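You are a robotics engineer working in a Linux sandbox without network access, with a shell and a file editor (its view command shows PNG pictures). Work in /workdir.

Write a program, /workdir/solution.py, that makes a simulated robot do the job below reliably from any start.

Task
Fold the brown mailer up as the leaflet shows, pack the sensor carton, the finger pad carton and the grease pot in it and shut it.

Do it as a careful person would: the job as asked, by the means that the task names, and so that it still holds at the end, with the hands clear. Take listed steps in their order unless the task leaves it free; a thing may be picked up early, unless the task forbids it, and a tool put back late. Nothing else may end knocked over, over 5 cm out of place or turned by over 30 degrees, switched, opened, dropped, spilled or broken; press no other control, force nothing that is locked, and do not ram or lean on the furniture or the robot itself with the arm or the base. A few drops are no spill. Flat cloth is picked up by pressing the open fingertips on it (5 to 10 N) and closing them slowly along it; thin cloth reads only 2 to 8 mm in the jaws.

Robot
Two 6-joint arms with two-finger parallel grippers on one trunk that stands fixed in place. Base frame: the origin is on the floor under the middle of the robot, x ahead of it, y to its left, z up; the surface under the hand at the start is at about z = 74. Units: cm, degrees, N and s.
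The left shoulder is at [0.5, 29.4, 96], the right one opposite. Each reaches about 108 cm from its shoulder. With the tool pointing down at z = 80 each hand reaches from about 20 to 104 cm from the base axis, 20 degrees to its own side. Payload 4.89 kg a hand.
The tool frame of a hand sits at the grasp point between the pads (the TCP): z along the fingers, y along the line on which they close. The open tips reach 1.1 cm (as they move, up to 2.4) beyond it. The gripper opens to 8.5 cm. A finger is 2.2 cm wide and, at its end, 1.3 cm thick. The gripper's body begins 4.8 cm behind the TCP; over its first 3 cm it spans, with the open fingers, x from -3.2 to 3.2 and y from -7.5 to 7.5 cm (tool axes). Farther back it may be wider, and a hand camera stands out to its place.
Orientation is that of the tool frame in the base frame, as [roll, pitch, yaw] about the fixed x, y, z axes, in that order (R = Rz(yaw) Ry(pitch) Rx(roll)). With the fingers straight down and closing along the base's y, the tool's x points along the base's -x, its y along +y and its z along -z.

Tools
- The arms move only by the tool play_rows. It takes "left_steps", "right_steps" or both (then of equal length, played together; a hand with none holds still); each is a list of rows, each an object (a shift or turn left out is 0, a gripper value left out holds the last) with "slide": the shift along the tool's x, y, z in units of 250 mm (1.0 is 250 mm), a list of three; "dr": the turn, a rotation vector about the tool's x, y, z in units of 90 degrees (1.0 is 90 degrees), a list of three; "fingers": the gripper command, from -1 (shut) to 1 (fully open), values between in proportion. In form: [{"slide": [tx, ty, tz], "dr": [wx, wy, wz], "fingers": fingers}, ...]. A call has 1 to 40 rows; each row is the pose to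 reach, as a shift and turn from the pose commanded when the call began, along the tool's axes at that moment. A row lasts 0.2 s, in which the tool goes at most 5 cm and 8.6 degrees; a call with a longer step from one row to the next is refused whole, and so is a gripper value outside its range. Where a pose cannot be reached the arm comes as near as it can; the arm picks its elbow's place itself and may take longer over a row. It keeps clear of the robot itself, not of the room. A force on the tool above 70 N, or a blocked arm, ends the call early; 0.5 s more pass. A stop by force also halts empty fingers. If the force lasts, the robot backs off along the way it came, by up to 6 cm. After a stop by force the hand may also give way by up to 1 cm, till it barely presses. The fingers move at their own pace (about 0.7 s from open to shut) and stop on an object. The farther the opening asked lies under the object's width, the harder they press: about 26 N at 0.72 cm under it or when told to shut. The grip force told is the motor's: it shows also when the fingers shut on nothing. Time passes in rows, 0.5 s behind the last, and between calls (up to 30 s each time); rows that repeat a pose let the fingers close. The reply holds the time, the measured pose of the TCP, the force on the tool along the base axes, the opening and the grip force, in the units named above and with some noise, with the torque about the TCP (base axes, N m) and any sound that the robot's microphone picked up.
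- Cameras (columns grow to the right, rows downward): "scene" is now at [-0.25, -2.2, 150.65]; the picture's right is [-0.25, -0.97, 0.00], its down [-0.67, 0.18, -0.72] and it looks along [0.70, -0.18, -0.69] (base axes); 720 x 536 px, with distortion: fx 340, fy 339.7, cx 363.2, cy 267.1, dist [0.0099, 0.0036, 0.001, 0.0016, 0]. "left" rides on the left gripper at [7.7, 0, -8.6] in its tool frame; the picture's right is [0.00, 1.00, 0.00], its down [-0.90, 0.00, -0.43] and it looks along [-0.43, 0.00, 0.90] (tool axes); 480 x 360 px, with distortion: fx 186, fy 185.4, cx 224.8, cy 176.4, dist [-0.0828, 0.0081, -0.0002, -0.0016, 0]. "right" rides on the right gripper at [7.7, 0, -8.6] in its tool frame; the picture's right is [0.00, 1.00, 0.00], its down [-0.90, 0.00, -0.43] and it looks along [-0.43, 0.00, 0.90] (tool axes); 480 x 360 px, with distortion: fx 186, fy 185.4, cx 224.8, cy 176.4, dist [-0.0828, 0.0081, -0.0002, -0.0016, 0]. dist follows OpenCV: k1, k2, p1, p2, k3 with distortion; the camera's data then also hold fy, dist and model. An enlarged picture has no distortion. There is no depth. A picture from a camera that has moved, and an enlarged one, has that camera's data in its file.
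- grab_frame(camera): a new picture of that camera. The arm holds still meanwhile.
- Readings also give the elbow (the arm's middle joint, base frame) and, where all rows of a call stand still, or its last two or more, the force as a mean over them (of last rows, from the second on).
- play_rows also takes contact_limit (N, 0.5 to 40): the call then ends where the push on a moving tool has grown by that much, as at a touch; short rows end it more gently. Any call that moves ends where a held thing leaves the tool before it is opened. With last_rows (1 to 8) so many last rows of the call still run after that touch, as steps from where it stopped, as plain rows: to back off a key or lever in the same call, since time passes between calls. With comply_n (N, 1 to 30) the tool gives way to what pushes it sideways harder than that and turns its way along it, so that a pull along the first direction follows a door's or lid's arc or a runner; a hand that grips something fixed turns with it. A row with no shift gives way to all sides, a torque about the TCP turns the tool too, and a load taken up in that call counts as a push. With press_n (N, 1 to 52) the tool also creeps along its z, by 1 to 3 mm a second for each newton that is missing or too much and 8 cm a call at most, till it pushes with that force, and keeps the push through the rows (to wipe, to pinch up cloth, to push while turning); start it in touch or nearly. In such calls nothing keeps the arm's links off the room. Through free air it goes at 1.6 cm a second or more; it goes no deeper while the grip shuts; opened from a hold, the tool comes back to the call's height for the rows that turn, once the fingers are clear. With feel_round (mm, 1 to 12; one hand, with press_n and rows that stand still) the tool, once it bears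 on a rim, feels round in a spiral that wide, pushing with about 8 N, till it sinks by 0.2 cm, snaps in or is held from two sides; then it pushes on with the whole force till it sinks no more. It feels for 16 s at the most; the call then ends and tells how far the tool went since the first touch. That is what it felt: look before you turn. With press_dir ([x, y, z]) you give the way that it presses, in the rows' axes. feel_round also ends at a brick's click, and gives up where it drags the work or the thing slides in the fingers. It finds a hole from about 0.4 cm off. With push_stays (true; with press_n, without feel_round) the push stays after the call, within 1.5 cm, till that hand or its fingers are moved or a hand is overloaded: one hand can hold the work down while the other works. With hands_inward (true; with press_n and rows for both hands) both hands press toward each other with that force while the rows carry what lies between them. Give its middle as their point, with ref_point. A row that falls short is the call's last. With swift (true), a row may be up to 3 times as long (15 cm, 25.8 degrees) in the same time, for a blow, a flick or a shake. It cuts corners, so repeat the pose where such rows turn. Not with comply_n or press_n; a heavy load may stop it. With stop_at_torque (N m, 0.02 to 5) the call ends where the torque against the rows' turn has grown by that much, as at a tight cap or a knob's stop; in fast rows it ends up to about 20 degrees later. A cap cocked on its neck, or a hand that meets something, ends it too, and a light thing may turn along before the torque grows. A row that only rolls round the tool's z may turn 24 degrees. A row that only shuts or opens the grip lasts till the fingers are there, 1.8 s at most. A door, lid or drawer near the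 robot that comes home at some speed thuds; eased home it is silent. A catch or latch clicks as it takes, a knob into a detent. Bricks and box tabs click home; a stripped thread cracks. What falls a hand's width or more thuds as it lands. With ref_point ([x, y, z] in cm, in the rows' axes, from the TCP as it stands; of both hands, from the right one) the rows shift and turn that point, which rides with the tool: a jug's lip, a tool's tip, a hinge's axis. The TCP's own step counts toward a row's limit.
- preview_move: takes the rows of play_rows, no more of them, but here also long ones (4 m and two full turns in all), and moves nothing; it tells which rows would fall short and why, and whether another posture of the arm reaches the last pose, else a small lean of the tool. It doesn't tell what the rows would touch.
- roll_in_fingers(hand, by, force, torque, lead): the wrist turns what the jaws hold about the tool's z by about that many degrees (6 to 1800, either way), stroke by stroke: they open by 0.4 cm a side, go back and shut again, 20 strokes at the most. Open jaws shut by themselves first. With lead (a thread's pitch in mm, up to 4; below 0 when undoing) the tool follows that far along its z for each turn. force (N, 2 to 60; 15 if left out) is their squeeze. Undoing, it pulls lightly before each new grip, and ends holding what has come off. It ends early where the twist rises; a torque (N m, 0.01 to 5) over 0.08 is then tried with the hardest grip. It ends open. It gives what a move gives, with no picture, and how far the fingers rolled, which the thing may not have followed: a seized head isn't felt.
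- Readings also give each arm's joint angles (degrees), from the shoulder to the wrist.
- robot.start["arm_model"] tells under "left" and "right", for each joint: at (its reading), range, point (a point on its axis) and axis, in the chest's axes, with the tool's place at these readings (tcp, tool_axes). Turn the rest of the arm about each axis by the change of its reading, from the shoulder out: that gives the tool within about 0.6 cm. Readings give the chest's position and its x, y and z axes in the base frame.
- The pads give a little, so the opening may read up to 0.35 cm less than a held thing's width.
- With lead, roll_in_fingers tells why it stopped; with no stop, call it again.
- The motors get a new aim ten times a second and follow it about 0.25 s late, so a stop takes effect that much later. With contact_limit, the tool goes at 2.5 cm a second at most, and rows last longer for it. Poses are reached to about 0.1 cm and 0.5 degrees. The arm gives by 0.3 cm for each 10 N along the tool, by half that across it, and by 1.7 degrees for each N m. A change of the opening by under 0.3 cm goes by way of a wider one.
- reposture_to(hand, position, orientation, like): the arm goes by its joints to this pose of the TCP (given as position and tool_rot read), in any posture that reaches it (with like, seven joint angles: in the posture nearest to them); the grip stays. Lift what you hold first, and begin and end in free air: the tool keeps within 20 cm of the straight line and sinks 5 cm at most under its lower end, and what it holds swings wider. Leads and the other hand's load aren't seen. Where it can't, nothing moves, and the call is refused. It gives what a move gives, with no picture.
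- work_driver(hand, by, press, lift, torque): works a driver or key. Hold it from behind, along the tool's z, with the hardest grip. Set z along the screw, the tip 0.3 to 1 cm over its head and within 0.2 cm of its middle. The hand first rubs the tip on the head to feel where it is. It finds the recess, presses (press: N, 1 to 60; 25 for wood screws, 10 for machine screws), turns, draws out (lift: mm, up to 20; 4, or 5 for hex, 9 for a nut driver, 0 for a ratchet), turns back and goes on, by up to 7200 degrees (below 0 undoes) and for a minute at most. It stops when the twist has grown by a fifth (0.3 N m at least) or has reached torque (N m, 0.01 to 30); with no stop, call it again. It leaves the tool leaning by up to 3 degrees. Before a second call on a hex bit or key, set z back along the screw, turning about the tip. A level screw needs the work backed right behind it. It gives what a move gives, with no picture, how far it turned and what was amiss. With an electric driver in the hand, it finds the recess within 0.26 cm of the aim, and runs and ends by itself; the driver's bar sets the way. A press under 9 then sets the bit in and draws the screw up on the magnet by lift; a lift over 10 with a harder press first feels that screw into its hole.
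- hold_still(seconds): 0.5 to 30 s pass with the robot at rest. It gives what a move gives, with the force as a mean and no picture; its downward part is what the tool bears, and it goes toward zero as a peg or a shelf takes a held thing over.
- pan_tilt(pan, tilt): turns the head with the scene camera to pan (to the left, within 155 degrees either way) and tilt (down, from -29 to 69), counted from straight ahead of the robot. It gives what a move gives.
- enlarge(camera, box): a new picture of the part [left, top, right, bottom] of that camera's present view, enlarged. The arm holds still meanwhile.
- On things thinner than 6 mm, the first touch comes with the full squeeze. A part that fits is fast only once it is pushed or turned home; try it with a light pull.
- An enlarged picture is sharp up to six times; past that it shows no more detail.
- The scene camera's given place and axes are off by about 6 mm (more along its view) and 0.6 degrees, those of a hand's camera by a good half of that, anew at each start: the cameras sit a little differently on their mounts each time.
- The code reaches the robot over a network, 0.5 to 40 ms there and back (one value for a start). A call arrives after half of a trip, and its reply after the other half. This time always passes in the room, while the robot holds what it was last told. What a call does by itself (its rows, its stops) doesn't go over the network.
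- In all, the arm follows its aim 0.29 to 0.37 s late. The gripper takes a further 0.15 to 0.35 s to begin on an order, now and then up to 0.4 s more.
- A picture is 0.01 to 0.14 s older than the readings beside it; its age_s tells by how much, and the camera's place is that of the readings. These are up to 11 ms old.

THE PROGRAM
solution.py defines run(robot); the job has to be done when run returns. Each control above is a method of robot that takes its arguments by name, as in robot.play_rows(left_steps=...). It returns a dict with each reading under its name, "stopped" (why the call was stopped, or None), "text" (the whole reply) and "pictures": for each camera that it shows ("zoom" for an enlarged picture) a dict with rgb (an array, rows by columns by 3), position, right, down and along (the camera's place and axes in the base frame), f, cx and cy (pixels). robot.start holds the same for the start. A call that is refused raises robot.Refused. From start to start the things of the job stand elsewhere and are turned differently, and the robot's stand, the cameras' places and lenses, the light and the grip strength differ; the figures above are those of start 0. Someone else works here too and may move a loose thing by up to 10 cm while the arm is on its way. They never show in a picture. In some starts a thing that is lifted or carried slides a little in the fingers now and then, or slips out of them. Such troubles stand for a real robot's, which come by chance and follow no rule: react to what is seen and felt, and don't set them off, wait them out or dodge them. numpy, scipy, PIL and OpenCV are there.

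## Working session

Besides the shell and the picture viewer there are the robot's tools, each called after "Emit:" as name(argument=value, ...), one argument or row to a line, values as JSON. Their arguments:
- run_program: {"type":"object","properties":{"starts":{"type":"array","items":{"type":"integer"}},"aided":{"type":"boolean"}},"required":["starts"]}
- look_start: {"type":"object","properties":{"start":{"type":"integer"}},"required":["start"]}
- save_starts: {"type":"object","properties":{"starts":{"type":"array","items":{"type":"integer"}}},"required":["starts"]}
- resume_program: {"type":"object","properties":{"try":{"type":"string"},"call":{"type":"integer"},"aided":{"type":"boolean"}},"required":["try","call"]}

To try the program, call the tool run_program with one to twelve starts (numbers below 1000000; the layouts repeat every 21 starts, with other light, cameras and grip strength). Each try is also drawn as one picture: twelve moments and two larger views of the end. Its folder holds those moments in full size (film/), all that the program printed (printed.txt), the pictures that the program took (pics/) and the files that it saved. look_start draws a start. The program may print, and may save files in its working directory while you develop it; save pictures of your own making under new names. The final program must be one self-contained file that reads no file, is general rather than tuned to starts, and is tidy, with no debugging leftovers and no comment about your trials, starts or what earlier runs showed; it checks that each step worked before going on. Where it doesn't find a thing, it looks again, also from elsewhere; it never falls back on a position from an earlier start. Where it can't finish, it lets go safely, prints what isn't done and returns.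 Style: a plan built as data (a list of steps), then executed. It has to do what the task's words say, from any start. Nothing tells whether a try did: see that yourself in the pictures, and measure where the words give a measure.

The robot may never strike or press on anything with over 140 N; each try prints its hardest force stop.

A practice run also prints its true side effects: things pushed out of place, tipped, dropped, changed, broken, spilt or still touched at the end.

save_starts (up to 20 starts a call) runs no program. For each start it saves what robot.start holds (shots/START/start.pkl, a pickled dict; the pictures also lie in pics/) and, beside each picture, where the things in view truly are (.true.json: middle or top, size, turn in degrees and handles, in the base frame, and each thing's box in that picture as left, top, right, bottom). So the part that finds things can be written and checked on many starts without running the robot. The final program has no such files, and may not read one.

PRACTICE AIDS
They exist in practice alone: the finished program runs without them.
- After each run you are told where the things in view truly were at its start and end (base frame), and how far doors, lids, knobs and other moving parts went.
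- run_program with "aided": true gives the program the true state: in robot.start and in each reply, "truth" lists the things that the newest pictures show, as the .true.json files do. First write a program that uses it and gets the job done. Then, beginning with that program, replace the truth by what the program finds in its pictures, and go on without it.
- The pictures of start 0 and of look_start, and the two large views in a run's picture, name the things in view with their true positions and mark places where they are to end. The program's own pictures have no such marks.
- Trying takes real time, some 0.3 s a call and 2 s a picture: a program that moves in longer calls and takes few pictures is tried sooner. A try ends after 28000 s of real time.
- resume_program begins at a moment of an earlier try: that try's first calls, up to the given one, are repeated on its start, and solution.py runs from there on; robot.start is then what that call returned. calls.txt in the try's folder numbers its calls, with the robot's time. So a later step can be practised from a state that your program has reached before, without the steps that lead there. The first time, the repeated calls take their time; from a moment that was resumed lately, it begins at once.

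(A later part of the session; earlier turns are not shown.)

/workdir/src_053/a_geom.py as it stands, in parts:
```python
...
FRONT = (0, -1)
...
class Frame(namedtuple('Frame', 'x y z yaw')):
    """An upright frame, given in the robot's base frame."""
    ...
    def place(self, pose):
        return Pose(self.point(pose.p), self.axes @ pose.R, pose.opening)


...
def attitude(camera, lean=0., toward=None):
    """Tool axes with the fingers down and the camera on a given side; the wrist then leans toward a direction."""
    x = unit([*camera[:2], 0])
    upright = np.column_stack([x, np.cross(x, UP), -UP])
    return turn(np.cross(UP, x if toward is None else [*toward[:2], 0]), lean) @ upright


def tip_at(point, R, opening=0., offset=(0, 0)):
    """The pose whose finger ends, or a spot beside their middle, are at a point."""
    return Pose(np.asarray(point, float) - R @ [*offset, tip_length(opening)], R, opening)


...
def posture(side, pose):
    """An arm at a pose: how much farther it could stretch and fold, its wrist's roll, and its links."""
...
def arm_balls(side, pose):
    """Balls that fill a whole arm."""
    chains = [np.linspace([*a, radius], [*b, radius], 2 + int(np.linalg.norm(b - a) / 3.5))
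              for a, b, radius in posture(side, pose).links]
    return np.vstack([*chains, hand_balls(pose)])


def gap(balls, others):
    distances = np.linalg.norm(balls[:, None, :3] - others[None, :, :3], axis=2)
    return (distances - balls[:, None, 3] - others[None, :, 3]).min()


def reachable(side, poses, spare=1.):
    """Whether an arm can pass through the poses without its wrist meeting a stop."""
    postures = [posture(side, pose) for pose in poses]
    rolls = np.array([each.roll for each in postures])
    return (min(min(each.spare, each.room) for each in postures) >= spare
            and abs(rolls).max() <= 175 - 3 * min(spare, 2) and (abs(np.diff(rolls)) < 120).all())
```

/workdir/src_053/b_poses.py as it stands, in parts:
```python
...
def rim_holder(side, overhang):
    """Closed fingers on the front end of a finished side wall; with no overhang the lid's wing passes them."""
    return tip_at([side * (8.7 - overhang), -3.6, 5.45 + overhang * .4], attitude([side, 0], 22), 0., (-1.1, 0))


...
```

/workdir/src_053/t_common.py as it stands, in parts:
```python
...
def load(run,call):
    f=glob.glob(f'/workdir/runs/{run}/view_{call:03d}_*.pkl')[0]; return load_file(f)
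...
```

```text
truly, at the start (base frame, cm): brown mailer middle [72.5, -5.3, 74.1], turned 172.0 degrees; sensor carton middle [95.1, 15.4, 75.1], turned 89.0 degrees; brown mailer inside top [72.4, -5.7, 74.2], turned 172.0 degrees; finger pad carton middle [99.5, -0.2, 75.0], turned 82.0 degrees; grease pot middle [52.8, -28.8, 75.2], turned 169.0 degrees; brown mailer right lid wing middle [60.3, -19.2, 74.1], turned to 0.0 degrees (shut 90.0, open 0.0); brown mailer tuck flap middle [69.4, -27.7, 74.1], turned to -0.0 degrees (shut 90.0, open 0.0); brown mailer lid middle [70.4, -20.5, 74.1], turned to -0.0 degrees (shut 90.0, open 0.0); brown mailer right back ear middle [60.5, -11.3, 74.1], turned to 0.0 degrees (shut 90.0, open 0.0); brown mailer right front ear middle [62.6, 3.7, 74.1], turned to -0.0 degrees (shut 90.0, open 0.0); brown mailer back wall middle [71.4, -13.0, 74.1], turned to -0.0 degrees (shut 90.0, open 0.0); brown mailer left lid wing middle [80.4, -22.0, 74.1], turned to 0.0 degrees (shut 90.0, open 0.0); brown mailer right wall top middle [58.1, -3.3, 74.1], turned to -0.0 degrees (shut 90.0, open 0.0); brown mailer right inner wall middle [55.4, -2.9, 74.1], turned to -0.0 degrees (shut 90.0, open 0.0); brown mailer right outer wall middle [60.9, -3.7, 74.1], turned to -0.0 degrees (shut 90.0, open 0.0); brown mailer front wall middle [73.5, 2.3, 74.1], turned to 0.0 degrees (shut 90.0, open 0.0)
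truly, at the end (base frame, cm): brown mailer middle [62.9, -14.6, 74.1], turned -102.0 degrees; shallow arm cover middle [70.0, 62.9, 76.3], turned -135.0 degrees; brown mailer right wall top middle [61.1, -23.3, 79.3], turned to 94.0 degrees (shut 90.0, open 0.0); brown mailer right outer wall middle [61.1, -23.5, 76.7], turned to 89.5 degrees (shut 90.0, open 0.0); brown mailer right lid wing middle [61.1, -22.6, 77.3], turned to 89.6 degrees (shut 90.0, open 0.0); brown mailer right inner wall middle [61.2, -23.0, 76.7], turned to 85.2 degrees (shut 90.0, open 0.0)
truly, parts that move: brown mailer right lid wing turns from 90 (shut) to 0 (open) degrees: 0 at the start, 0 to 151.1 on the way, 89.6 at the end; brown mailer tuck flap turns from 90 (shut) to 0 (open) degrees: -0 at the start, -2.6 to 139.6 on the way, 89.7 at the end; brown mailer lid turns from 90 (shut) to 0 (open) degrees: -0 at the start, -72.6 to 90.1 on the way, 89.8 at the end; brown mailer right back ear turns from 90 (shut) to 0 (open) degrees: 0 at the start, -41.4 to 152.8 on the way, 89.5 at the end; brown mailer right front ear turns from 90 (shut) to 0 (open) degrees: -0 at the start, -61.2 to 162 on the way, 89.4 at the end; brown mailer back wall turns from 90 (shut) to 0 (open) degrees: -0 at the start, -0 to 161.8 on the way, 91.5 at the end; brown mailer left lid wing turns from 90 (shut) to 0 (open) degrees: 0 at the start, 0 to 146.7 on the way, 88.8 at the end; brown mailer right wall top turns from 90 (shut) to 0 (open) degrees: -0 at the start, -0 to 102.7 on the way, 94 at the end
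The mailer is folded, packed and shut.

start 217: the program ran to its end; ended at 1032 s after 411 calls; force stops 0; side effects: none; picture: runs/054_start217/film.png
truly, at the start (base frame, cm): brown mailer middle [67.8, -19.6, 74.1], turned 39.0 degrees; sensor carton middle [88.9, 19.5, 75.1], turned 142.0 degrees; brown mailer inside top [67.6, -19.3, 74.2], turned 39.0 degrees; finger pad carton middle [101.7, 0.3, 75.0], turned -11.0 degrees; grease pot middle [49.0, -34.5, 75.2], turned -168.0 degrees; brown mailer left inner wall middle [54.5, -30.6, 74.1], turned to -0.0 degrees (shut 90.0, open 0.0); brown mailer left wall top middle [56.6, -28.8, 74.1], turned to -0.0 degrees (shut 90.0, open 0.0); brown mailer left outer wall middle [58.8, -27.0, 74.1], turned to -0.0 degrees (shut 90.0, open 0.0); brown mailer left front ear middle [64.1, -32.4, 74.1], turned to -0.0 degrees (shut 90.0, open 0.0); brown mailer left back ear middle [54.5, -20.8, 74.1], turned to 0.0 degrees (shut 90.0, open 0.0); brown mailer front wall middle [72.7, -25.5, 74.1], turned to 0.0 degrees (shut 90.0, open 0.0); brown mailer left lid wing middle [50.2, -14.1, 74.1], turned to 0.0 degrees (shut 90.0, open 0.0); brown mailer back wall middle [63.0, -13.6, 74.1], turned to -0.0 degrees (shut 90.0, open 0.0); brown mailer lid middle [58.2, -7.8, 74.1], turned to -0.0 degrees (shut 90.0, open 0.0); brown mailer tuck flap middle [53.6, -2.1, 74.1], turned to -0.0 degrees (shut 90.0, open 0.0); brown mailer right front ear middle [81.2, -18.4, 74.1], turned to -0.0 degrees (shut 90.0, open 0.0)
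truly, at the end (base frame, cm): brown mailer middle [59.6, -23.0, 74.1], turned -102.0 degrees; brown mailer right wall top middle [57.8, -31.7, 79.3], turned to 89.6 degrees (shut 90.0, open 0.0); brown mailer right outer wall middle [57.7, -31.9, 76.7], turned to 89.5 degrees (shut 90.0, open 0.0); brown mailer right lid wing middle [57.8, -31.1, 77.2], turned to 89.8 degrees (shut 90.0, open 0.0); brown mailer right inner wall middle [57.8, -31.4, 76.8], turned to 89.6 degrees (shut 90.0, open 0.0); brown mailer lid middle [59.5, -23.0, 79.2], turned to 90.0 degrees (shut 90.0, open 0.0); shallow arm cover middle [70.0, 62.9, 76.3], turned -135.0 degrees; brown mailer tuck flap middle [54.7, -22.0, 76.7], turned to 89.5 degrees (shut 90.0, open 0.0); brown mailer front wall middle [54.5, -22.0, 76.7], turned to 88.8 degrees (shut 90.0, open 0.0); brown mailer back wall middle [64.5, -24.0, 76.7], turned to 91.5 degrees (shut 90.0, open 0.0)
truly, parts that move: brown mailer left inner wall turns from 90 (shut) to 0 (open) degrees: -0 at the start, -42.5 to 101.2 on the way, 90.2 at the end; brown mailer left wall top turns from 90 (shut) to 0 (open) degrees: -0 at the start, -0 to 105.5 on the way, 89.1 at the end; brown mailer left outer wall turns from 90 (shut) to 0 (open) degrees: -0 at the start, -0.3 to 90.5 on the way, 89.5 at the end; brown mailer left front ear turns from 90 (shut) to 0 (open) degrees: -0 at the start, -60.8 to 156.1 on the way, 89.4 at the end; brown mailer left back ear turns from 90 (shut) to 0 (open) degrees: 0 at the start, -73.1 to 149.7 on the way, 89.5 at the end; brown mailer front wall turns from 90 (shut) to 0 (open) degrees: 0 at the start, 0 to 157.9 on the way, 88.8 at the end; brown mailer left lid wing turns from 90 (shut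) to 0 (open) degrees: 0 at the start, 0 to 146.2 on the way, 88.8 at the end; brown mailer back wall turns from 90 (shut) to 0 (open) degrees: -0 at the start, -0 to 161.5 on the way, 91.5 at the end
The grease pot has slipped from the fingers.
The mailer is folded, packed and shut.

start 218: the program ran to its end; ended at 1231 s after 513 calls; force stops 0; side effects: none; picture: runs/054_start218/film.png
truly, at the start (base frame, cm): brown mailer middle [72.0, -1.6, 74.1], turned -114.0 degrees; sensor carton middle [91.4, -0.9, 75.3], turned 163.0 degrees; brown mailer inside top [72.4, -1.7, 74.2], turned -114.0 degrees; finger pad carton middle [97.3, 21.5, 75.0], turned -97.0 degrees; grease pot middle [44.4, -16.5, 75.2], turned -29.0 degrees; brown mailer right inner wall middle [64.9, -17.3, 74.1], turned to -0.0 degrees (shut 90.0, open 0.0); brown mailer right front ear middle [60.6, -8.5, 74.1], turned to -0.0 degrees (shut 90.0, open 0.0); brown mailer right wall top middle [66.0, -14.8, 74.1], turned to -0.0 degrees (shut 90.0, open 0.0); brown mailer right outer wall middle [67.2, -12.2, 74.1], turned to -0.0 degrees (shut 90.0, open 0.0); brown mailer left front ear middle [69.7, 11.6, 74.1], turned to -0.0 degrees (shut 90.0, open 0.0); brown mailer right back ear middle [74.3, -14.7, 74.1], turned to 0.0 degrees (shut 90.0, open 0.0); brown mailer left inner wall middle [79.2, 14.2, 74.1], turned to -0.0 degrees (shut 90.0, open 0.0); brown mailer left wall top middle [78.0, 11.7, 74.1], turned to -0.0 degrees (shut 90.0, open 0.0); brown mailer front wall middle [65.0, 1.6, 74.1], turned to -0.0 degrees (shut 90.0, open 0.0); brown mailer left outer wall middle [76.9, 9.1, 74.1], turned to 0.0 degrees (shut 90.0, open 0.0); shallow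 arm cover middle [66.5, 66.5, 76.3], turned -135.0 degrees
truly, at the end (base frame, cm): brown mailer middle [61.3, -10.8, 74.1], turned -104.0 degrees; shallow arm cover middle [66.5, 66.5, 76.3], turned -135.0 degrees; brown mailer right wall top middle [59.2, -19.4, 79.3], turned to 88.7 degrees (shut 90.0, open 0.0); masking tape middle [74.5, -62.7, 75.2], turned -135.0 degrees; brown mailer right outer wall middle [59.1, -19.6, 76.7], turned to 89.5 degrees (shut 90.0, open 0.0); brown mailer right front ear middle [56.2, -18.6, 76.7], turned to 89.4 degrees (shut 90.0, open 0.0); brown mailer right lid wing middle [59.2, -18.8, 77.2], turned to 88.8 degrees (shut 90.0, open 0.0); brown mailer right inner wall middle [59.2, -19.1, 76.8], turned to 90.5 degrees (shut 90.0, open 0.0)
truly, parts that move: brown mailer right inner wall turns from 90 (shut) to 0 (open) degrees: -0 at the start, -37.6 to 96.9 on the way, 90.5 at the end; brown mailer right front ear turns from 90 (shut) to 0 (open) degrees: -0 at the start, -63.8 to 154.9 on the way, 89.4 at the end; brown mailer right wall top turns from 90 (shut) to 0 (open) degrees: -0 at the start, -0 to 100.8 on the way, 88.7 at the end; brown mailer right outer wall turns from 90 (shut) to 0 (open) degrees: -0 at the start, -0.3 to 89.5 on the way, 89.5 at the end; brown mailer left front ear turns from 90 (shut) to 0 (open) degrees: -0 at the start, -63.8 to 161.6 on the way, 89.4 at the end; brown mailer right back ear turns from 90 (shut) to 0 (open) degrees: 0 at the start, -39.7 to 152.4 on the way, 89.5 at the end; brown mailer left inner wall turns from 90 (shut) to 0 (open) degrees: -0 at the start, -15.2 to 105.7 on the way, 88.9 at the end; brown mailer left wall top turns from 90 (shut) to 0 (open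) degrees: -0 at the start, -0 to 91.8 on the way, 90.3 at the end
Trying to shut the lid: the lid is not seen where it should stand.
Trying to shut the lid: the lid is not seen where it should stand.
Trying to shut the lid: the lid is not seen where it should stand.
Trying to shut the lid: the lid is not seen where it should stand.
Not done: shut the lid; square the front wall

start 219: the program ran to its end; ended at 1044 s after 423 calls; force stops 0; side effects: none; picture: runs/054_start219/film.png
truly, at the start (base frame, cm): brown mailer middle [73.3, -17.4, 74.1], turned 21.0 degrees; sensor carton middle [86.5, 16.4, 75.1], turned 131.0 degrees; brown mailer inside top [73.2, -17.0, 74.2], turned 21.0 degrees; finger pad carton middle [94.0, 11.0, 75.0], turned -41.0 degrees; grease pot middle [58.9, -35.7, 75.2], turned 52.0 degrees; brown mailer tuck flap middle [65.1, 3.6, 74.1], turned to -0.0 degrees (shut 90.0, open 0.0); brown mailer left front ear middle [65.8, -28.4, 74.1], turned to -0.0 degrees (shut 90.0, open 0.0); brown mailer left inner wall middle [57.2, -23.7, 74.1], turned to -0.0 degrees (shut 90.0, open 0.0); brown mailer left wall top middle [59.8, -22.7, 74.1], turned to -0.0 degrees (shut 90.0, open 0.0); brown mailer left outer wall middle [62.4, -21.6, 74.1], turned to -0.0 degrees (shut 90.0, open 0.0); brown mailer lid middle [67.7, -3.1, 74.1], turned to -0.0 degrees (shut 90.0, open 0.0); brown mailer front wall middle [76.1, -24.5, 74.1], turned to 0.0 degrees (shut 90.0, open 0.0); brown mailer right lid wing middle [77.2, 0.7, 74.1], turned to 0.0 degrees (shut 90.0, open 0.0); brown mailer left lid wing middle [58.2, -6.7, 74.1], turned to 0.0 degrees (shut 90.0, open 0.0); brown mailer left back ear middle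 [60.3, -14.4, 74.1], turned to 0.0 degrees (shut 90.0, open 0.0); brown mailer back wall middle [70.5, -10.2, 74.1], turned to -0.0 degrees (shut 90.0, open 0.0)
truly, at the end (base frame, cm): brown mailer middle [62.3, -17.4, 74.1], turned -103.0 degrees; brown mailer right wall top middle [60.3, -26.1, 79.3], turned to 88.6 degrees (shut 90.0, open 0.0); brown mailer right outer wall middle [60.3, -26.3, 76.7], turned to 89.5 degrees (shut 90.0, open 0.0); brown mailer right lid wing middle [60.4, -25.5, 77.2], turned to 89.4 degrees (shut 90.0, open 0.0); brown mailer right inner wall middle [60.4, -25.8, 76.8], turned to 90.6 degrees (shut 90.0, open 0.0); shallow arm cover middle [70.0, 62.9, 76.3], turned -135.0 degrees; brown mailer lid middle [62.3, -17.4, 79.1], turned to 90.5 degrees (shut 90.0, open 0.0); brown mailer front wall middle [57.2, -16.3, 76.7], turned to 87.3 degrees (shut 90.0, open 0.0); brown mailer tuck flap middle [57.5, -16.3, 76.7], turned to 89.0 degrees (shut 90.0, open 0.0)
truly, parts that move: brown mailer tuck flap turns from 90 (shut) to 0 (open) degrees: -0 at the start, -2.8 to 138.8 on the way, 89 at the end; brown mailer left front ear turns from 90 (shut) to 0 (open) degrees: -0 at the start, -61.8 to 157.2 on the way, 89.4 at the end; brown mailer left inner wall turns from 90 (shut) to 0 (open) degrees: -0 at the start, -44.9 to 105.7 on the way, 90.2 at the end; brown mailer left wall top turns from 90 (shut) to 0 (open) degrees: -0 at the start, -0.2 to 101.3 on the way, 89 at the end; brown mailer left outer wall turns from 90 (shut) to 0 (open) degrees: -0 at the start, -0.3 to 90.4 on the way, 89.5 at the end; brown mailer lid turns from 90 (shut) to 0 (open) degrees: -0 at the start, -71.8 to 90.8 on the way, 90.5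 at the end; brown mailer front wall turns from 90 (shut) to 0 (open) degrees: 0 at the start, 0 to 158.2 on the way, 87.3 at the end; brown mailer right lid wing turns from 90 (shut) to 0 (open) degrees: 0 at the start, 0 to 151 on the way, 89.4 at the end
The mailer is folded, packed and shut.

start 221: the program ran to its end; ended at 1028 s after 402 calls; force stops 0; side effects: none; picture: runs/054_start221/film.png
truly, at the start (base frame, cm): brown mailer middle [60.6, 52.3, 74.1], turned 95.0 degrees; sensor carton middle [54.8, 79.3, 75.1], turned 178.0 degrees; brown mailer inside top [60.2, 52.2, 74.2], turned 95.0 degrees; finger pad carton middle [44.1, 76.5, 75.0], turned -173.0 degrees; grease pot middle [56.7, 16.7, 75.2], turned 169.0 degrees; brown mailer lid middle [45.4, 51.0, 74.1], turned to -0.0 degrees (shut 90.0, open 0.0); brown mailer tuck flap middle [38.2, 50.5, 74.1], turned to -0.0 degrees (shut 90.0, open 0.0); brown mailer left lid wing middle [46.1, 40.9, 74.1], turned to 0.0 degrees (shut 90.0, open 0.0); brown mailer back wall middle [53.0, 51.6, 74.1], turned to -0.0 degrees (shut 90.0, open 0.0); brown mailer right lid wing middle [44.4, 61.2, 74.1], turned to 0.0 degrees (shut 90.0, open 0.0); brown mailer left back ear middle [54.0, 40.6, 74.1], turned to 0.0 degrees (shut 90.0, open 0.0); brown mailer right back ear middle [52.3, 62.7, 74.1], turned to 0.0 degrees (shut 90.0, open 0.0); brown mailer left outer wall middle [61.6, 40.6, 74.1], turned to -0.0 degrees (shut 90.0, open 0.0); brown mailer left wall top middle [61.8, 37.8, 74.1], turned to -0.0 degrees (shut 90.0, open 0.0); brown mailer right outer wall middle [59.7, 63.9, 74.1], turned to -0.0 degrees (shut 90.0, open 0.0); brown mailer left inner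 wall middle [62.0, 35.0, 74.1], turned to -0.0 degrees (shut 90.0, open 0.0)
truly, at the end (base frame, cm): brown mailer middle [45.1, 28.9, 74.1], turned -74.0 degrees; sensor carton middle [46.6, 23.1, 75.3], turned 105.0 degrees; brown mailer left wall top middle [42.7, 37.4, 79.3], turned to 92.2 degrees (shut 90.0, open 0.0); brown mailer left lid wing middle [42.7, 36.8, 77.2], turned to 88.8 degrees (shut 90.0, open 0.0); brown mailer left outer wall middle [42.6, 37.6, 76.7], turned to 89.5 degrees (shut 90.0, open 0.0); brown mailer left inner wall middle [42.7, 37.1, 76.8], turned to 87.0 degrees (shut 90.0, open 0.0); brown mailer left front ear middle [39.8, 36.6, 76.6], turned to 89.4 degrees (shut 90.0, open 0.0); brown mailer lid middle [45.1, 28.9, 79.1], turned to 90.7 degrees (shut 90.0, open 0.0); brown mailer back wall middle [50.0, 30.3, 76.7], turned to 91.5 degrees (shut 90.0, open 0.0); brown mailer tuck flap middle [40.4, 27.5, 76.6], turned to 88.9 degrees (shut 90.0, open 0.0); brown mailer front wall middle [40.2, 27.4, 76.7], turned to 89.0 degrees (shut 90.0, open 0.0); brown mailer right wall top middle [47.6, 20.3, 79.3], turned to 89.1 degrees (shut 90.0, open 0.0); brown mailer right lid wing middle [47.4, 20.9, 77.2], turned to 88.8 degrees (shut 90.0, open 0.0); brown mailer right back ear middle [50.3, 21.1, 76.5], turned to 89.5 degrees (shut 90.0, open 0.0); brown mailer right inner wall middle [47.5, 20.6, 76.8], turned to 90.1 degrees (shut 90.0, open 0.0); brown mailer right outer wall middle [47.7, 20.1, 76.7], turned to 89.5 degrees (shut 90.0, open 0.0)
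truly, parts that move: brown mailer lid turns from 90 (shut) to 0 (open) degrees: -0 at the start, -72.7 to 90.9 on the way, 90.7 at the end; brown mailer tuck flap turns from 90 (shut) to 0 (open) degrees: -0 at the start, -2.7 to 140.1 on the way, 88.9 at the end; brown mailer left lid wing turns from 90 (shut) to 0 (open) degrees: 0 at the start, 0 to 147 on the way, 88.8 at the end; brown mailer back wall turns from 90 (shut) to 0 (open) degrees: -0 at the start, -0 to 161.9 on the way, 91.5 at the end; brown mailer right lid wing turns from 90 (shut) to 0 (open) degrees: 0 at the start, 0 to 147.2 on the way, 88.8 at the end; brown mailer left back ear turns from 90 (shut) to 0 (open) degrees: 0 at the start, -41.7 to 152.2 on the way, 89.5 at the end; brown mailer right back ear turns from 90 (shut) to 0 (open) degrees: 0 at the start, -74.3 to 145.2 on the way, 89.5 at the end; brown mailer left outer wall turns from 90 (shut) to 0 (open) degrees: -0 at the start, -0.3 to 90.4 on the way, 89.5 at the end
The mailer is folded, packed and shut.

start 224: the program ran to its end; ended at 957 s after 382 calls; force stops 0; side effects: none; picture: runs/054_start224/film.png
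truly, at the start (base frame, cm): brown mailer middle [50.6, 44.7, 74.1], turned -107.0 degrees; sensor carton middle [64.1, 62.1, 75.1], turned 71.0 degrees; brown mailer inside top [50.9, 44.6, 74.2], turned -107.0 degrees; finger pad carton middle [40.8, 73.7, 75.0], turned 44.0 degrees; grease pot middle [60.9, 19.1, 75.2], turned 0.0 degrees; brown mailer left front ear middle [46.6, 57.5, 74.1], turned to -0.0 degrees (shut 90.0, open 0.0); brown mailer left inner wall middle [55.6, 61.3, 74.1], turned to -0.0 degrees (shut 90.0, open 0.0); brown mailer left wall top middle [54.8, 58.6, 74.1], turned to -0.0 degrees (shut 90.0, open 0.0); brown mailer left outer wall middle [54.0, 55.9, 74.1], turned to 0.0 degrees (shut 90.0, open 0.0); brown mailer front wall middle [43.2, 47.0, 74.1], turned to 0.0 degrees (shut 90.0, open 0.0); brown mailer left back ear middle [61.0, 53.1, 74.1], turned to 0.0 degrees (shut 90.0, open 0.0); brown mailer back wall middle [57.9, 42.5, 74.1], turned to 0.0 degrees (shut 90.0, open 0.0); brown mailer right inner wall middle [45.5, 28.2, 74.1], turned to -0.0 degrees (shut 90.0, open 0.0); brown mailer left lid wing middle [68.3, 49.9, 74.1], turned to 0.0 degrees (shut 90.0, open 0.0); brown mailer right wall top middle [46.3, 30.8, 74.1], turned to -0.0 degrees (shut 90.0, open 0.0); brown mailer right front ear middle [40.1, 36.4, 74.1], turned to -0.0 degrees (shut 90.0, open 0.0)
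truly, at the end (base frame, cm): brown mailer middle [48.4, 32.2, 74.1], turned -66.0 degrees; brown mailer left wall top middle [44.8, 40.3, 79.3], turned to 89.6 degrees (shut 90.0, open 0.0); brown mailer left lid wing middle [44.9, 39.7, 77.2], turned to 90.0 degrees (shut 90.0, open 0.0); brown mailer left outer wall middle [44.7, 40.5, 76.7], turned to 89.5 degrees (shut 90.0, open 0.0); brown mailer left inner wall middle [44.9, 40.1, 76.8], turned to 89.6 degrees (shut 90.0, open 0.0); brown mailer lid middle [48.3, 32.2, 79.2], turned to 90.2 degrees (shut 90.0, open 0.0); brown mailer back wall middle [53.0, 34.2, 76.7], turned to 91.5 degrees (shut 90.0, open 0.0); brown mailer tuck flap middle [43.8, 30.2, 76.7], turned to 89.4 degrees (shut 90.0, open 0.0); brown mailer front wall middle [43.6, 30.1, 76.7], turned to 89.0 degrees (shut 90.0, open 0.0); brown mailer right wall top middle [51.9, 24.1, 79.3], turned to 89.2 degrees (shut 90.0, open 0.0); brown mailer right lid wing middle [51.6, 24.5, 77.2], turned to 88.8 degrees (shut 90.0, open 0.0); brown mailer right inner wall middle [51.8, 24.3, 76.8], turned to 90.0 degrees (shut 90.0, open 0.0); brown mailer right outer wall middle [52.0, 23.8, 76.7], turned to 89.5 degrees (shut 90.0, open 0.0); brown mailer right front ear middle [49.2, 22.9, 76.6], turned to 89.4 degrees (shut 90.0, open 0.0); mailer leaflet middle [84.5, 36.3, 87.3], turned -99.0 degrees
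truly, parts that move: brown mailer left front ear turns from 90 (shut) to 0 (open) degrees: -0 at the start, -60.8 to 159.3 on the way, 89.4 at the end; brown mailer left inner wall turns from 90 (shut) to 0 (open) degrees: -0 at the start, -66.9 to 106 on the way, 89.6 at the end; brown mailer left wall top turns from 90 (shut) to 0 (open) degrees: -0 at the start, -0 to 130.5 on the way, 89.6 at the end; brown mailer left outer wall turns from 90 (shut) to 0 (open) degrees: 0 at the start, -0.3 to 90 on the way, 89.5 at the end; brown mailer front wall turns from 90 (shut) to 0 (open) degrees: 0 at the start, 0 to 157.9 on the way, 89 at the end; brown mailer left back ear turns from 90 (shut) to 0 (open) degrees: 0 at the start, -41.3 to 153.5 on the way, 89.5 at the end; brown mailer back wall turns from 90 (shut) to 0 (open) degrees: 0 at the start, 0 to 161.7 on the way, 91.5 at the end; brown mailer right inner wall turns from 90 (shut) to 0 (open) degrees: -0 at the start, -71.5 to 105.4 on the way, 90 at the end
The mailer is folded, packed and shut.
```

```bash
cd /workdir; ./sec 054_start211 13 20 150; echo; ./sec 054_start218 18 20 130 | tr '|' '\n' | grep -vE 'shutting$' | tr '\n' '|'; echo; echo; ./sec 054_start213 18 20 130 | tr '|' '\n' | grep -E 'ex |covers|found' | tr '\n' '|'; echo;  grep -E 'TROUBLE|JUMP|SLIP|UNSAFE|out of reach|covers' runs/054_*/log.txt | cut -c6-170
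```

```text
275 at [-23.4 16.5]|#278 sight s right 0.79 (86.3 -7.5 136.0) e[-0.21 0.04 0]|281 gripped 4.00 TF=20|283 set down 4.00 0.00 s(2.7 0.5 1.3 -0)|#286 sight s right 0.95 (64.4 -29.5 76.5) e[0.06 0.06 0]|286 at [2.9 0.6] e[0.39 0.06 0.1]|#288 sight s right 0.96 (64.4 -29.5 76.5) e[0.09 0.05 1]|288 aside 2.9 0.6 2.0|#295 sight s right 0.95 (63.7 -31.9 76.4) e[0.03 -0.04 0]|295 aside 5.4 0.5 2.0 e[2.66 -0.03 0.8]|295 at [24.3 19.1]|#297 sight f right 0.95 (77.6 -54.5 98.0) e[-0.08 0.05 0]|300 gripped 3.59|302 set down 3.59 0.74 e[2.38 -0.07 0.2] f(-5.2 0.7 1.8 -0)|#305 sight f right 0.97 (65.9 -23.6 75.6) e[-0.01 0.08 -0]|305 at [-3.2 0.6] e[1.74 -0.05 0.2] f(-4.9 0.7 1.2 -0)|#307 sight f right 0.96 (65.9 -23.6 75.3) e[-0.03 0.08 -1]|307 aside -3.2 0.6 1.8|#314 sight f right 0.72 (66.5 -21.2 75.2) e[-0.01 0.16 0]|314 aside -5.7 0.6 1.8 e[1.14 -0.16 -0.8] f(-6.7 0.8 1.2 -0)|314 at [31.2 -1.3]|#316 sight g right 0.95 (56.2 -56.4 0.6) e[-0.14 0.09 0]|319 gripped 3.96|321 set down 3.96 1.39 g(-1.3 0.5 2.7 -84)|#324 sight g right 0.94 (65.0 -26.5 6.2) e[0.03 0.02 0]|324 at [-0.3 0.5] g(-1.4 0.6 1.4 -82)|#327 sight s right 0.95 (63.9 -30.5 74.6) e[0.11 -0.06 -0]|#328 sight f right 0.90 (66.5 -21.2 75.0) e[-0.00 0.19 -0]|#329 sight g right 0.95 (65.0 -26.5 7.3) e[-0.01 0.01 0]|331 found 0.91 e[-0.12 0.19 -0.4]|336 held 1.00 0.44 lF[-1 -1 21]|339 pinched ro0.19|340 upright rF[-1 1 -2] BW=88 L=4 TF=-1|341 opened rF[-0 1 3] TF=3|343 pinched ro0.19 TF=-0|348 wing over rF[1 1 -0] lF[-0 0 -0] LLW=150 L=1 e[0.01 -0.11 0.3]|351 pinched ro0.19 lo0.20 LLW=89|357 wing over RLW=152|360 pinched rF[1 -1 1] ro0.23 lo0.20 RLW=90|366 held 1.00 0.40 lF[1 -1 22]|369 pinched ro0.21|371 tuck over rF[2 2 4] BW=84 L=-44 TF=120|377 found 0.98 -20 70 86 92 rF[0 -0 1] lF[-0 -1 -0] BW=87 L=-18 TF=62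 e[-0.17 0.14 0.1]| ex lid -20 7.4/6.0| ex tuck flap 65 3.3/3.2| ex left lid wing 100 1.1/0.8| ex right lid wing 105 2.2/2.0|381 held 0.85 0.51 lF[-0 0 21]|383 shutting L=31|384 shutting L=50|385 shutting|386 shutting TF=68|387 shutting TF=80|388 shutting TF=98|389 shutting TF=115|390 shutting L=58|391 shutting L=67|392 shutting L=72|393 shutting TF=98|394 shutting rF[1 2 8] L=74|TROUBLE the lid has caught on something ['shut_lid:1890', 'ease:1879']|394 failed|398 found 0.62 rF[-0 1 0] lF[-1 -0 -0] BW=92 L=43 TF=64 e[-0.11 0.09 -0.1]| lid -160/0.59 -111/0.62 -76/0.62 170/0.65 267/1.00 262/0.95|399 found 1.00 53 e[-0.09 0.14 0.0]|404 held 0.90 0.47 lF[0 -1 21]|406 shutting|407 shutting L=50|408 shutting|409 shutting|410 shutting TF=77|411 shutting TF=95|412 shutting L=53 TF=116|413 shutting rF[-0 -2 1] L=60|414 shutting L=68 TF=112|415 shutting L=73 TF=106|416 shutting rF[2 2 2] TF=98|417 shutting rF[2 1 12] lF[-1 1 21]|TROUBLE the lid has caught on something ['shut_lid:1890', 'ease:1879']|417 failed|421 found 0.95 rF[1 0 0] lF[1 1 0] L=44 TF=64 e[0.03 0.37 -0.0]| lid -167/0.59 -112/0.61 -84/0.61 162/0.66 268/1.00 263/0.95|422 found 1.00 48 e[-0.08 0.19 -0.0]|427 held 1.00 0.51 lF[1 0 22]|429 shutting|430 shutting L=51|431 shutting|432 shutting|433 shutting TF=80|434 shutting TF=98|435 shutting TF=115|436 shutting L=60|#437 stop: row 5 (right hand): the held thing left the tool; the commanded |438 shutting L=67|439 shutting lF[-1 -1 21] L=72 TF=110|440 shutting rF[1 2 3] TF=98|441 shutting rF[1 1 11]|TROUBLE the lid has caught on something ['shut_lid:1890', 'ease:1879']|441 failed|445 found 0.95 rF[0 -0 -1] lF[-0 -0 -0] L=62 e[-0.03 0.26 -0.4]| lid -131/0.62 -74/0.66 -50/0.64 67/0.63 303/1.00 302/1.00|446 found 0.99 64 e[-0.14 0.11 -0.3]|451 held 1.00 0.45 lF[0 0 22]|453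 shutting|454 shutting|455 shutting|456 shutting L=50 TF=68|457 shutting TF=80|458 shutting TF=100|459 shutting TF=116|460 shutting L=60|461 shutting rF[-1 1 1] L=68 TF=113|462 shutting rF[-1 -2 2] L=73|463 shutting rF[0 3 3] TF=98|464 shutting rF[2 2 11]|TROUBLE the lid has caught on something ['shut_lid:1890', 'ease:1879']|464 failed|467 end rF[0 1 1] lF[0 0 0] L=63|

384 held 0.86 0.50 lF[0 -0 21]|386 shutting L=30|387 shutting L=49|389 shutting TF=72|390 shutting TF=86|391 shutting TF=106|392 shutting TF=121|393 shutting rF[3 1 1] L=58|394 shutting rF[-1 1 2] L=67 TF=118|395 shutting rF[0 -3 3] L=72|396 shutting rF[-1 1 1] TF=99|397 shutting L=78|398 shutting L=84 TF=94|399 shutting L=90 TF=89|404 found 1.00 lF[0 -1 -0] e[-0.24 0.15 0.2]| covers -1 104 138 169 203 233 256 278 298 319 336 350 351 349 lines 3.9 6.5|408 found 1.00 90 e[-0.23 0.13 0.2]| ex lid 60 4.2/5.2|TROUBLE the lid is not seen where it should stand ['expect:1288']|408 failed|412 found 1.00 e[-0.24 0.13 0.2]| lid -178/0.63 -140/0.65 -43/0.63 78/0.66 293/1.00 292/1.00|413 found 1.00 56 e[-0.24 0.02 0.1]|418 held 1.00 0.38 lF[0 -1 21]|428 shutting rF[-1 -0 -1]|433 shutting rF[1 -0 1]|438 found 1.00 lF[0 0 -0] e[-0.22 0.17 0.3]| covers -1 101 136 171 201 235 257 279 300 319 336 350 353 350 lines 4.0 6.5|442 found 1.00 90 e[-0.22 0.17 0.3]| ex lid 60 4.2/5.2|TROUBLE the lid is not seen where it should stand ['expect:1288']|442 failed|446 found 1.00 e[-0.22 0.16 0.3]| lid -183/0.63 -142/0.64 -48/0.64 69/0.65 293/1.00 292/1.00|447 found 1.00 57 e[-0.22 0.05 0.2]|452 held 1.00 0.40 lF[1 1 20]|455 shutting lF[2 -1 21]|461 shutting lF[0 -0 23]|472 found 1.00 lF[0 0 1] e[-0.26 0.17 0.3]| covers -1 108 138 171 203 236 258 280 300 320 338 350 353 350 lines 4.0 6.4|476 found 1.00 90 e[-0.26 0.17 0.3]| ex lid 60 4.2/5.2|TROUBLE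 the lid is not seen where it should stand ['expect:1288']|476 failed|480 found 1.00 e[-0.26 0.13 0.5]| lid -180/0.63 -143/0.65 -42/0.64 93/0.66 293/1.00 293/1.00|481 found 1.00 57 e[-0.25 0.02 0.4]|486 held 1.00 0.38 lF[2 1 22]|496 shutting lF[1 -1 23]|506 found 1.00 lF[-0 -1 -0] e[-0.23 0.14 0.2]| covers -1 101 138 170 203 235 258 279 301 320 337 351 353 350 lines 3.9 6.4|510 found 1.00 90 e[-0.24 0.15 0.2]| ex lid 60 4.2/5.2|TROUBLE the lid is not seen where it should stand ['expect:1288']|510 failed|513 end||

396 found 0.99 lF[1 0 0] e[-0.21 0.26 -0.2]| covers -1 75 130 164 195 231 255 277 298 318 337 351 357 355 lines 3.6 6.3|400 found 1.00 90 e[-0.20 0.25 -0.2]| ex lid 60 4.2/4.9|404 found 0.99 e[-0.18 0.26 -0.2]|405 found 1.00 47 e[-0.23 0.14 -0.2]|430 found 0.99 lF[-0 1 0] e[-0.17 0.27 0.0]| covers -1 68 126 161 194 230 255 277 299 320 338 353 358 355 lines 3.3 6.3|434 found 0.99 90 e[-0.16 0.26 0.0]| ex lid 60 4.2/5.0|438 found 0.99 e[-0.19 0.29 -0.1]|439 found 1.00 48 e[-0.23 0.17 -0.1]|464 found 1.00 lF[0 -1 -1] e[-0.18 0.27 -0.1]| covers -1 70 128 162 194 230 255 277 299 320 338 353 358 356 lines 3.5 6.4|468 found 0.99 90 e[-0.18 0.26 -0.1]| ex lid 60 4.2/4.9|479 found 1.00 90 lF[0 -0 0] e[-0.18 0.26 -0.0]| ex lid 60 4.2/4.8|
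054_start210/log.txt:   covers -1 118 145 159 178 200 220 243 263 285 303 320 328 325 lines 3.0 6.0
054_start211/log.txt:TROUBLE the lid has caught on something ['shut_lid:1890', 'ease:1879']
054_start211/log.txt:TROUBLE the lid has caught on something ['shut_lid:1890', 'ease:1879']
054_start211/log.txt:TROUBLE the lid has caught on something ['shut_lid:1890', 'ease:1879']
054_start211/log.txt:TROUBLE the lid has caught on something ['shut_lid:1890', 'ease:1879']
054_start212/log.txt:   covers 1 98 164 193 223 250 274 293 311 328 344 357 359 358 lines 2.8 6.3
054_start213/log.txt:   covers -1 75 130 164 195 231 255 277 298 318 337 351 357 355 lines 3.6 6.3
054_start213/log.txt:TROUBLE the lid is not seen where it should stand ['expect:1288']
054_start213/log.txt:   covers -1 68 126 161 194 230 255 277 299 320 338 353 358 355 lines 3.3 6.3
054_start213/log.txt:TROUBLE the lid is not seen where it should stand ['expect:1288']
054_start213/log.txt:   covers -1 70 128 162 194 230 255 277 299 320 338 353 358 356 lines 3.5 6.4
054_start214/log.txt:   covers -1 201 212 219 229 249 263 280 298 318 333 347 351 349 lines 3.9 6.1
054_start215/log.txt:   covers -1 81 131 161 192 224 249 271 290 310 328 343 347 348 lines 3.3 5.8
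054_start216/log.txt:#283 JUMP finger pad carton [83.4, 14.0, 75.0] [76.6, 8.5, 75.0] [83. 14. 80.] [ 47. -50. 104.]
054_start216/log.txt:   covers -1 79 120 152 186 219 242 264 285 304 322 338 345 345 lines 3.0 5.9
054_start217/log.txt:#299 JUMP grease pot [58.9, -54.1, 75.2] [62.4, -40.5, 75.2] [ 48.  50. 104.] [ 52. -30.  84.]
054_start217/log.txt:SLIP grease pot
054_start217/log.txt:   covers -1 90 143 166 193 228 254 276 298 318 338 353 359 358 lines 3.4 6.5
054_start218/log.txt:   covers -1 104 138 169 203 233 256 278 298 319 336 350 351 349 lines 3.9 6.5
054_start218/log.txt:TROUBLE the lid is not seen where it should stand ['expect:1288']
054_start218/log.txt:   covers -1 101 136 171 201 235 257 279 300 319 336 350 353 350 lines 4.0 6.5
054_start218/log.txt:TROUBLE the lid is not seen where it should stand ['expect:1288']
054_start218/log.txt:   covers -1 108 138 171 203 236 258 280 300 320 338 350 353 350 lines 4.0 6.4
054_start218/log.txt:TROUBLE the lid is not seen where it should stand ['expect:1288']
054_start218/log.txt:   covers -1 101 138 170 203 235 258 279 301 320 337 351 353 350 lines 3.9 6.4
054_start218/log.txt:TROUBLE the lid is not seen where it should stand ['expect:1288']
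054_start219/log.txt:   covers -1 84 133 168 204 240 266 289 311 328 340 346 346 346 lines 3.5 5.8
054_start221/log.txt:   covers 1 84 136 170 203 239 265 288 311 331 348 360 361 359 lines 3.8 6.9
054_start224/log.txt:   covers -1 78 124 159 194 222 245 267 288 309 328 345 349 346 lines 3.3 6.3
```

View /workdir/runs/054_start211/film.png

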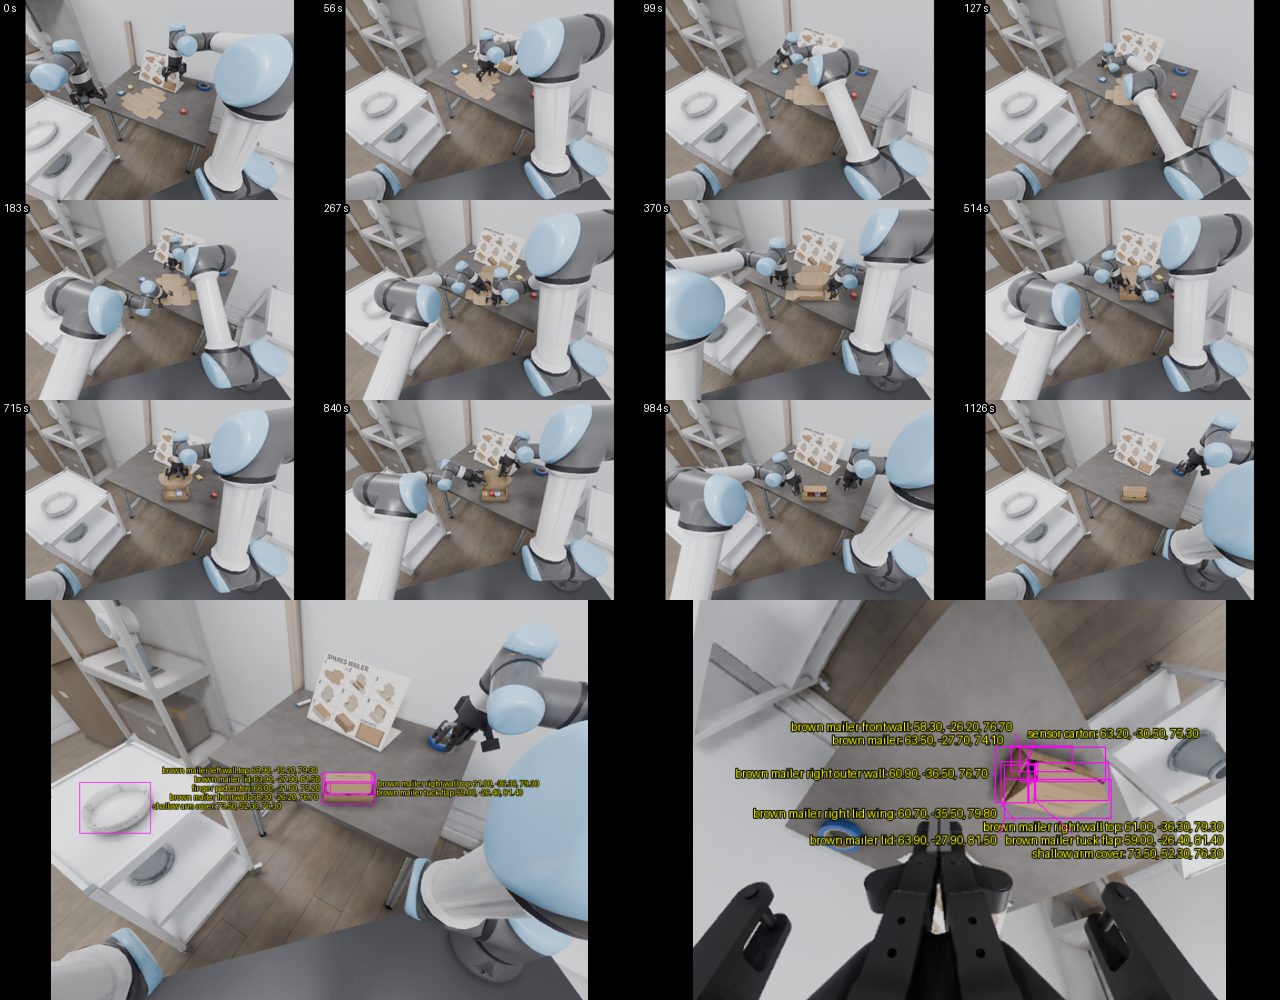

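```bash
cd /workdir; cat > src/t29.py <<'EOF'
frames=[]
for run in sorted(glob.glob('/workdir/runs/05[034]*')):
    try: st=pickle.load(open(f'{run}/state_13.pkl','rb'))
    except: continue
    frames.append(Frame(*st['frame']))
print(len(frames))
def rim(side,overhang,lean,v=-3.6): return tip_at([side*(8.7-overhang),v,5.45+overhang*.4],attitude([side,0],lean),0.,(-1.1,0))
for lean in (22,30,38):
  for end in (1,-1):
    for name,poses in (('push',[tip_at([end*u,v,z],attitude(FRONT)) for u in (-1.9,2) for v in (.5,) for z in (1.15,5,9)]),('look',[tip_at([end*2,1,13],attitude(FRONT),8.5)]),('far',[tip_at([end*-3.5,0,z],attitude(FRONT)) for z in (1.15,5,9)])):
        g=[min(gap(arm_balls(end,F.place(p)),arm_balls(-end,F.place(rim(-end,.4,lean)))) for p in poses) for F in frames]
        r=[reachable(end,[F.place(p) for p in poses],.5) and reachable(-end,[F.place(rim(-end,.4,lean))],.5) for F in frames]
        print(lean,end,name,f'{min(g):.1f} {np.median(g):.1f}',all(r))
EOF
./ot t29.py; grep -h -E 'aside|set down| at \[' runs/05[34]*/log.txt | grep -E 'e\[' | sed -E 's/^#[0-9]+ [0-9]+s //' | awk '{print}' | grep aside | head -40
```

```text
35
22 1 push 0.6 0.6 True
22 1 look 3.4 3.4 True
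22 1 far -0.7 -0.7 True
22 -1 push 0.6 0.6 False
22 -1 look 3.4 3.4 True
22 -1 far -0.7 -0.7 False
30 1 push 1.2 1.2 True
30 1 look 4.6 4.6 True
30 1 far -0.3 -0.3 True
30 -1 push 1.2 1.2 False
30 -1 look 4.6 4.6 True
30 -1 far -0.3 -0.3 False
38 1 push 1.3 1.3 True
38 1 look 5.9 5.9 True
38 1 far 0.1 0.1 True
38 -1 push 1.3 1.3 False
38 -1 look 5.9 5.9 True
38 -1 far 0.1 0.1 False
aside 5.3 0.7 2.2 e[0.57 0.12 0.5] s(4.6 0.5 1.3 2)
aside 5.4 0.5 2.0 e[2.66 -0.03 0.8]
aside -5.7 0.6 1.8 e[1.14 -0.16 -0.8] f(-6.7 0.8 1.2 -0)
```

```bash
cd /workdir; cat > src/t29.py <<'EOF'
frames=[]
for run in sorted(glob.glob('/workdir/runs/05[034]*')):
    try: st=pickle.load(open(f'{run}/state_13.pkl','rb'))
    except: continue
    frames.append((int(run[-3:])%21,Frame(*st['frame'])))
for k,F in sorted(frames):
    o=f'{k} {F.x:.0f} {F.y:.0f} {F.yaw:.0f}'
    for end in (1,-1):
        P=[posture(end,F.place(p)) for p in [tip_at([end*u,v,z],attitude(FRONT)) for u in (-1.9,3) for v in (.5,) for z in (1.15,13)]]
        H=posture(-end,F.place(rim_holder(-end,.4)))
        o+=f' | {min(p.spare for p in P):.1f} {min(p.room for p in P):.1f} {max(abs(p.roll) for p in P):.0f} H {H.spare:.1f} {H.room:.1f} {H.roll:.0f}'
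    print(o)
EOF
./ot t29.py | uniq -w2
```

```text
0 60 -27 -103 | 32.9 27.0 16 H 19.0 46.2 -70 | 1.7 58.7 32 H 46.6 18.6 99
1 65 -27 -104 | 28.3 31.9 18 H 15.2 50.0 -73 | -0.9 61.6 28 H 42.2 23.0 95
2 50 25 -74 | 8.8 51.2 33 H 57.7 7.5 -99 | 41.1 17.6 22 H 26.7 38.5 70
3 59 -22 -104 | 32.0 27.6 22 H 22.7 42.5 -74 | 6.1 54.3 29 H 47.9 17.3 91
4 63 -19 256 | 27.2 32.5 25 H 21.3 43.9 -79 | 5.9 54.8 25 H 43.8 21.4 85
5 62 -11 -101 | 24.6 34.9 30 H 27.5 37.7 -82 | 12.5 48.1 23 H 42.6 22.6 78
6 62 -14 256 | 25.7 33.8 30 H 24.3 40.9 -83 | 9.7 51.1 22 H 43.6 21.6 79
7 60 -23 -102 | 31.7 28.2 19 H 21.7 43.5 -71 | 4.6 55.7 31 H 46.3 18.9 95
8 62 -11 -101 | 25.0 34.5 29 H 27.6 37.6 -81 | 12.2 48.3 24 H 42.7 22.5 80
9 60 -19 -103 | 29.8 29.7 24 H 23.4 41.8 -76 | 7.3 53.2 27 H 46.3 18.9 87
10 58 -22 -101 | 33.3 26.3 20 H 24.3 40.9 -70 | 6.7 53.4 32 H 48.4 16.8 95
11 46 28 280 | 8.4 51.1 42 H 59.2 6.0 -113 | 45.7 13.1 13 H 28.6 36.6 58
12 61 26 -75 | 2.0 58.6 28 H 46.3 18.9 -94 | 31.4 28.4 20 H 18.3 46.9 74
13 62 -20 258 | 28.3 31.5 22 H 22.1 43.1 -75 | 5.9 54.6 27 H 44.0 21.2 89
14 47 30 -71 | 6.6 53.6 33 H 61.2 4.0 -106 | 45.1 13.2 20 H 24.3 40.9 69
15 63 -18 -102 | 27.0 32.8 24 H 22.2 43.0 -77 | 6.3 54.2 26 H 43.1 22.1 87
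16 54 -24 -103 | 37.1 22.2 20 H 25.4 39.8 -69 | 7.5 52.5 33 H 52.6 12.6 97
17 47 28 -76 | 8.3 51.5 37 H 59.7 5.5 -107 | 44.6 14.0 18 H 27.3 37.9 64
20 53 -26 -105 | 38.4 20.8 20 H 23.7 41.5 -70 | 6.1 54.1 32 H 53.9 11.3 98
```

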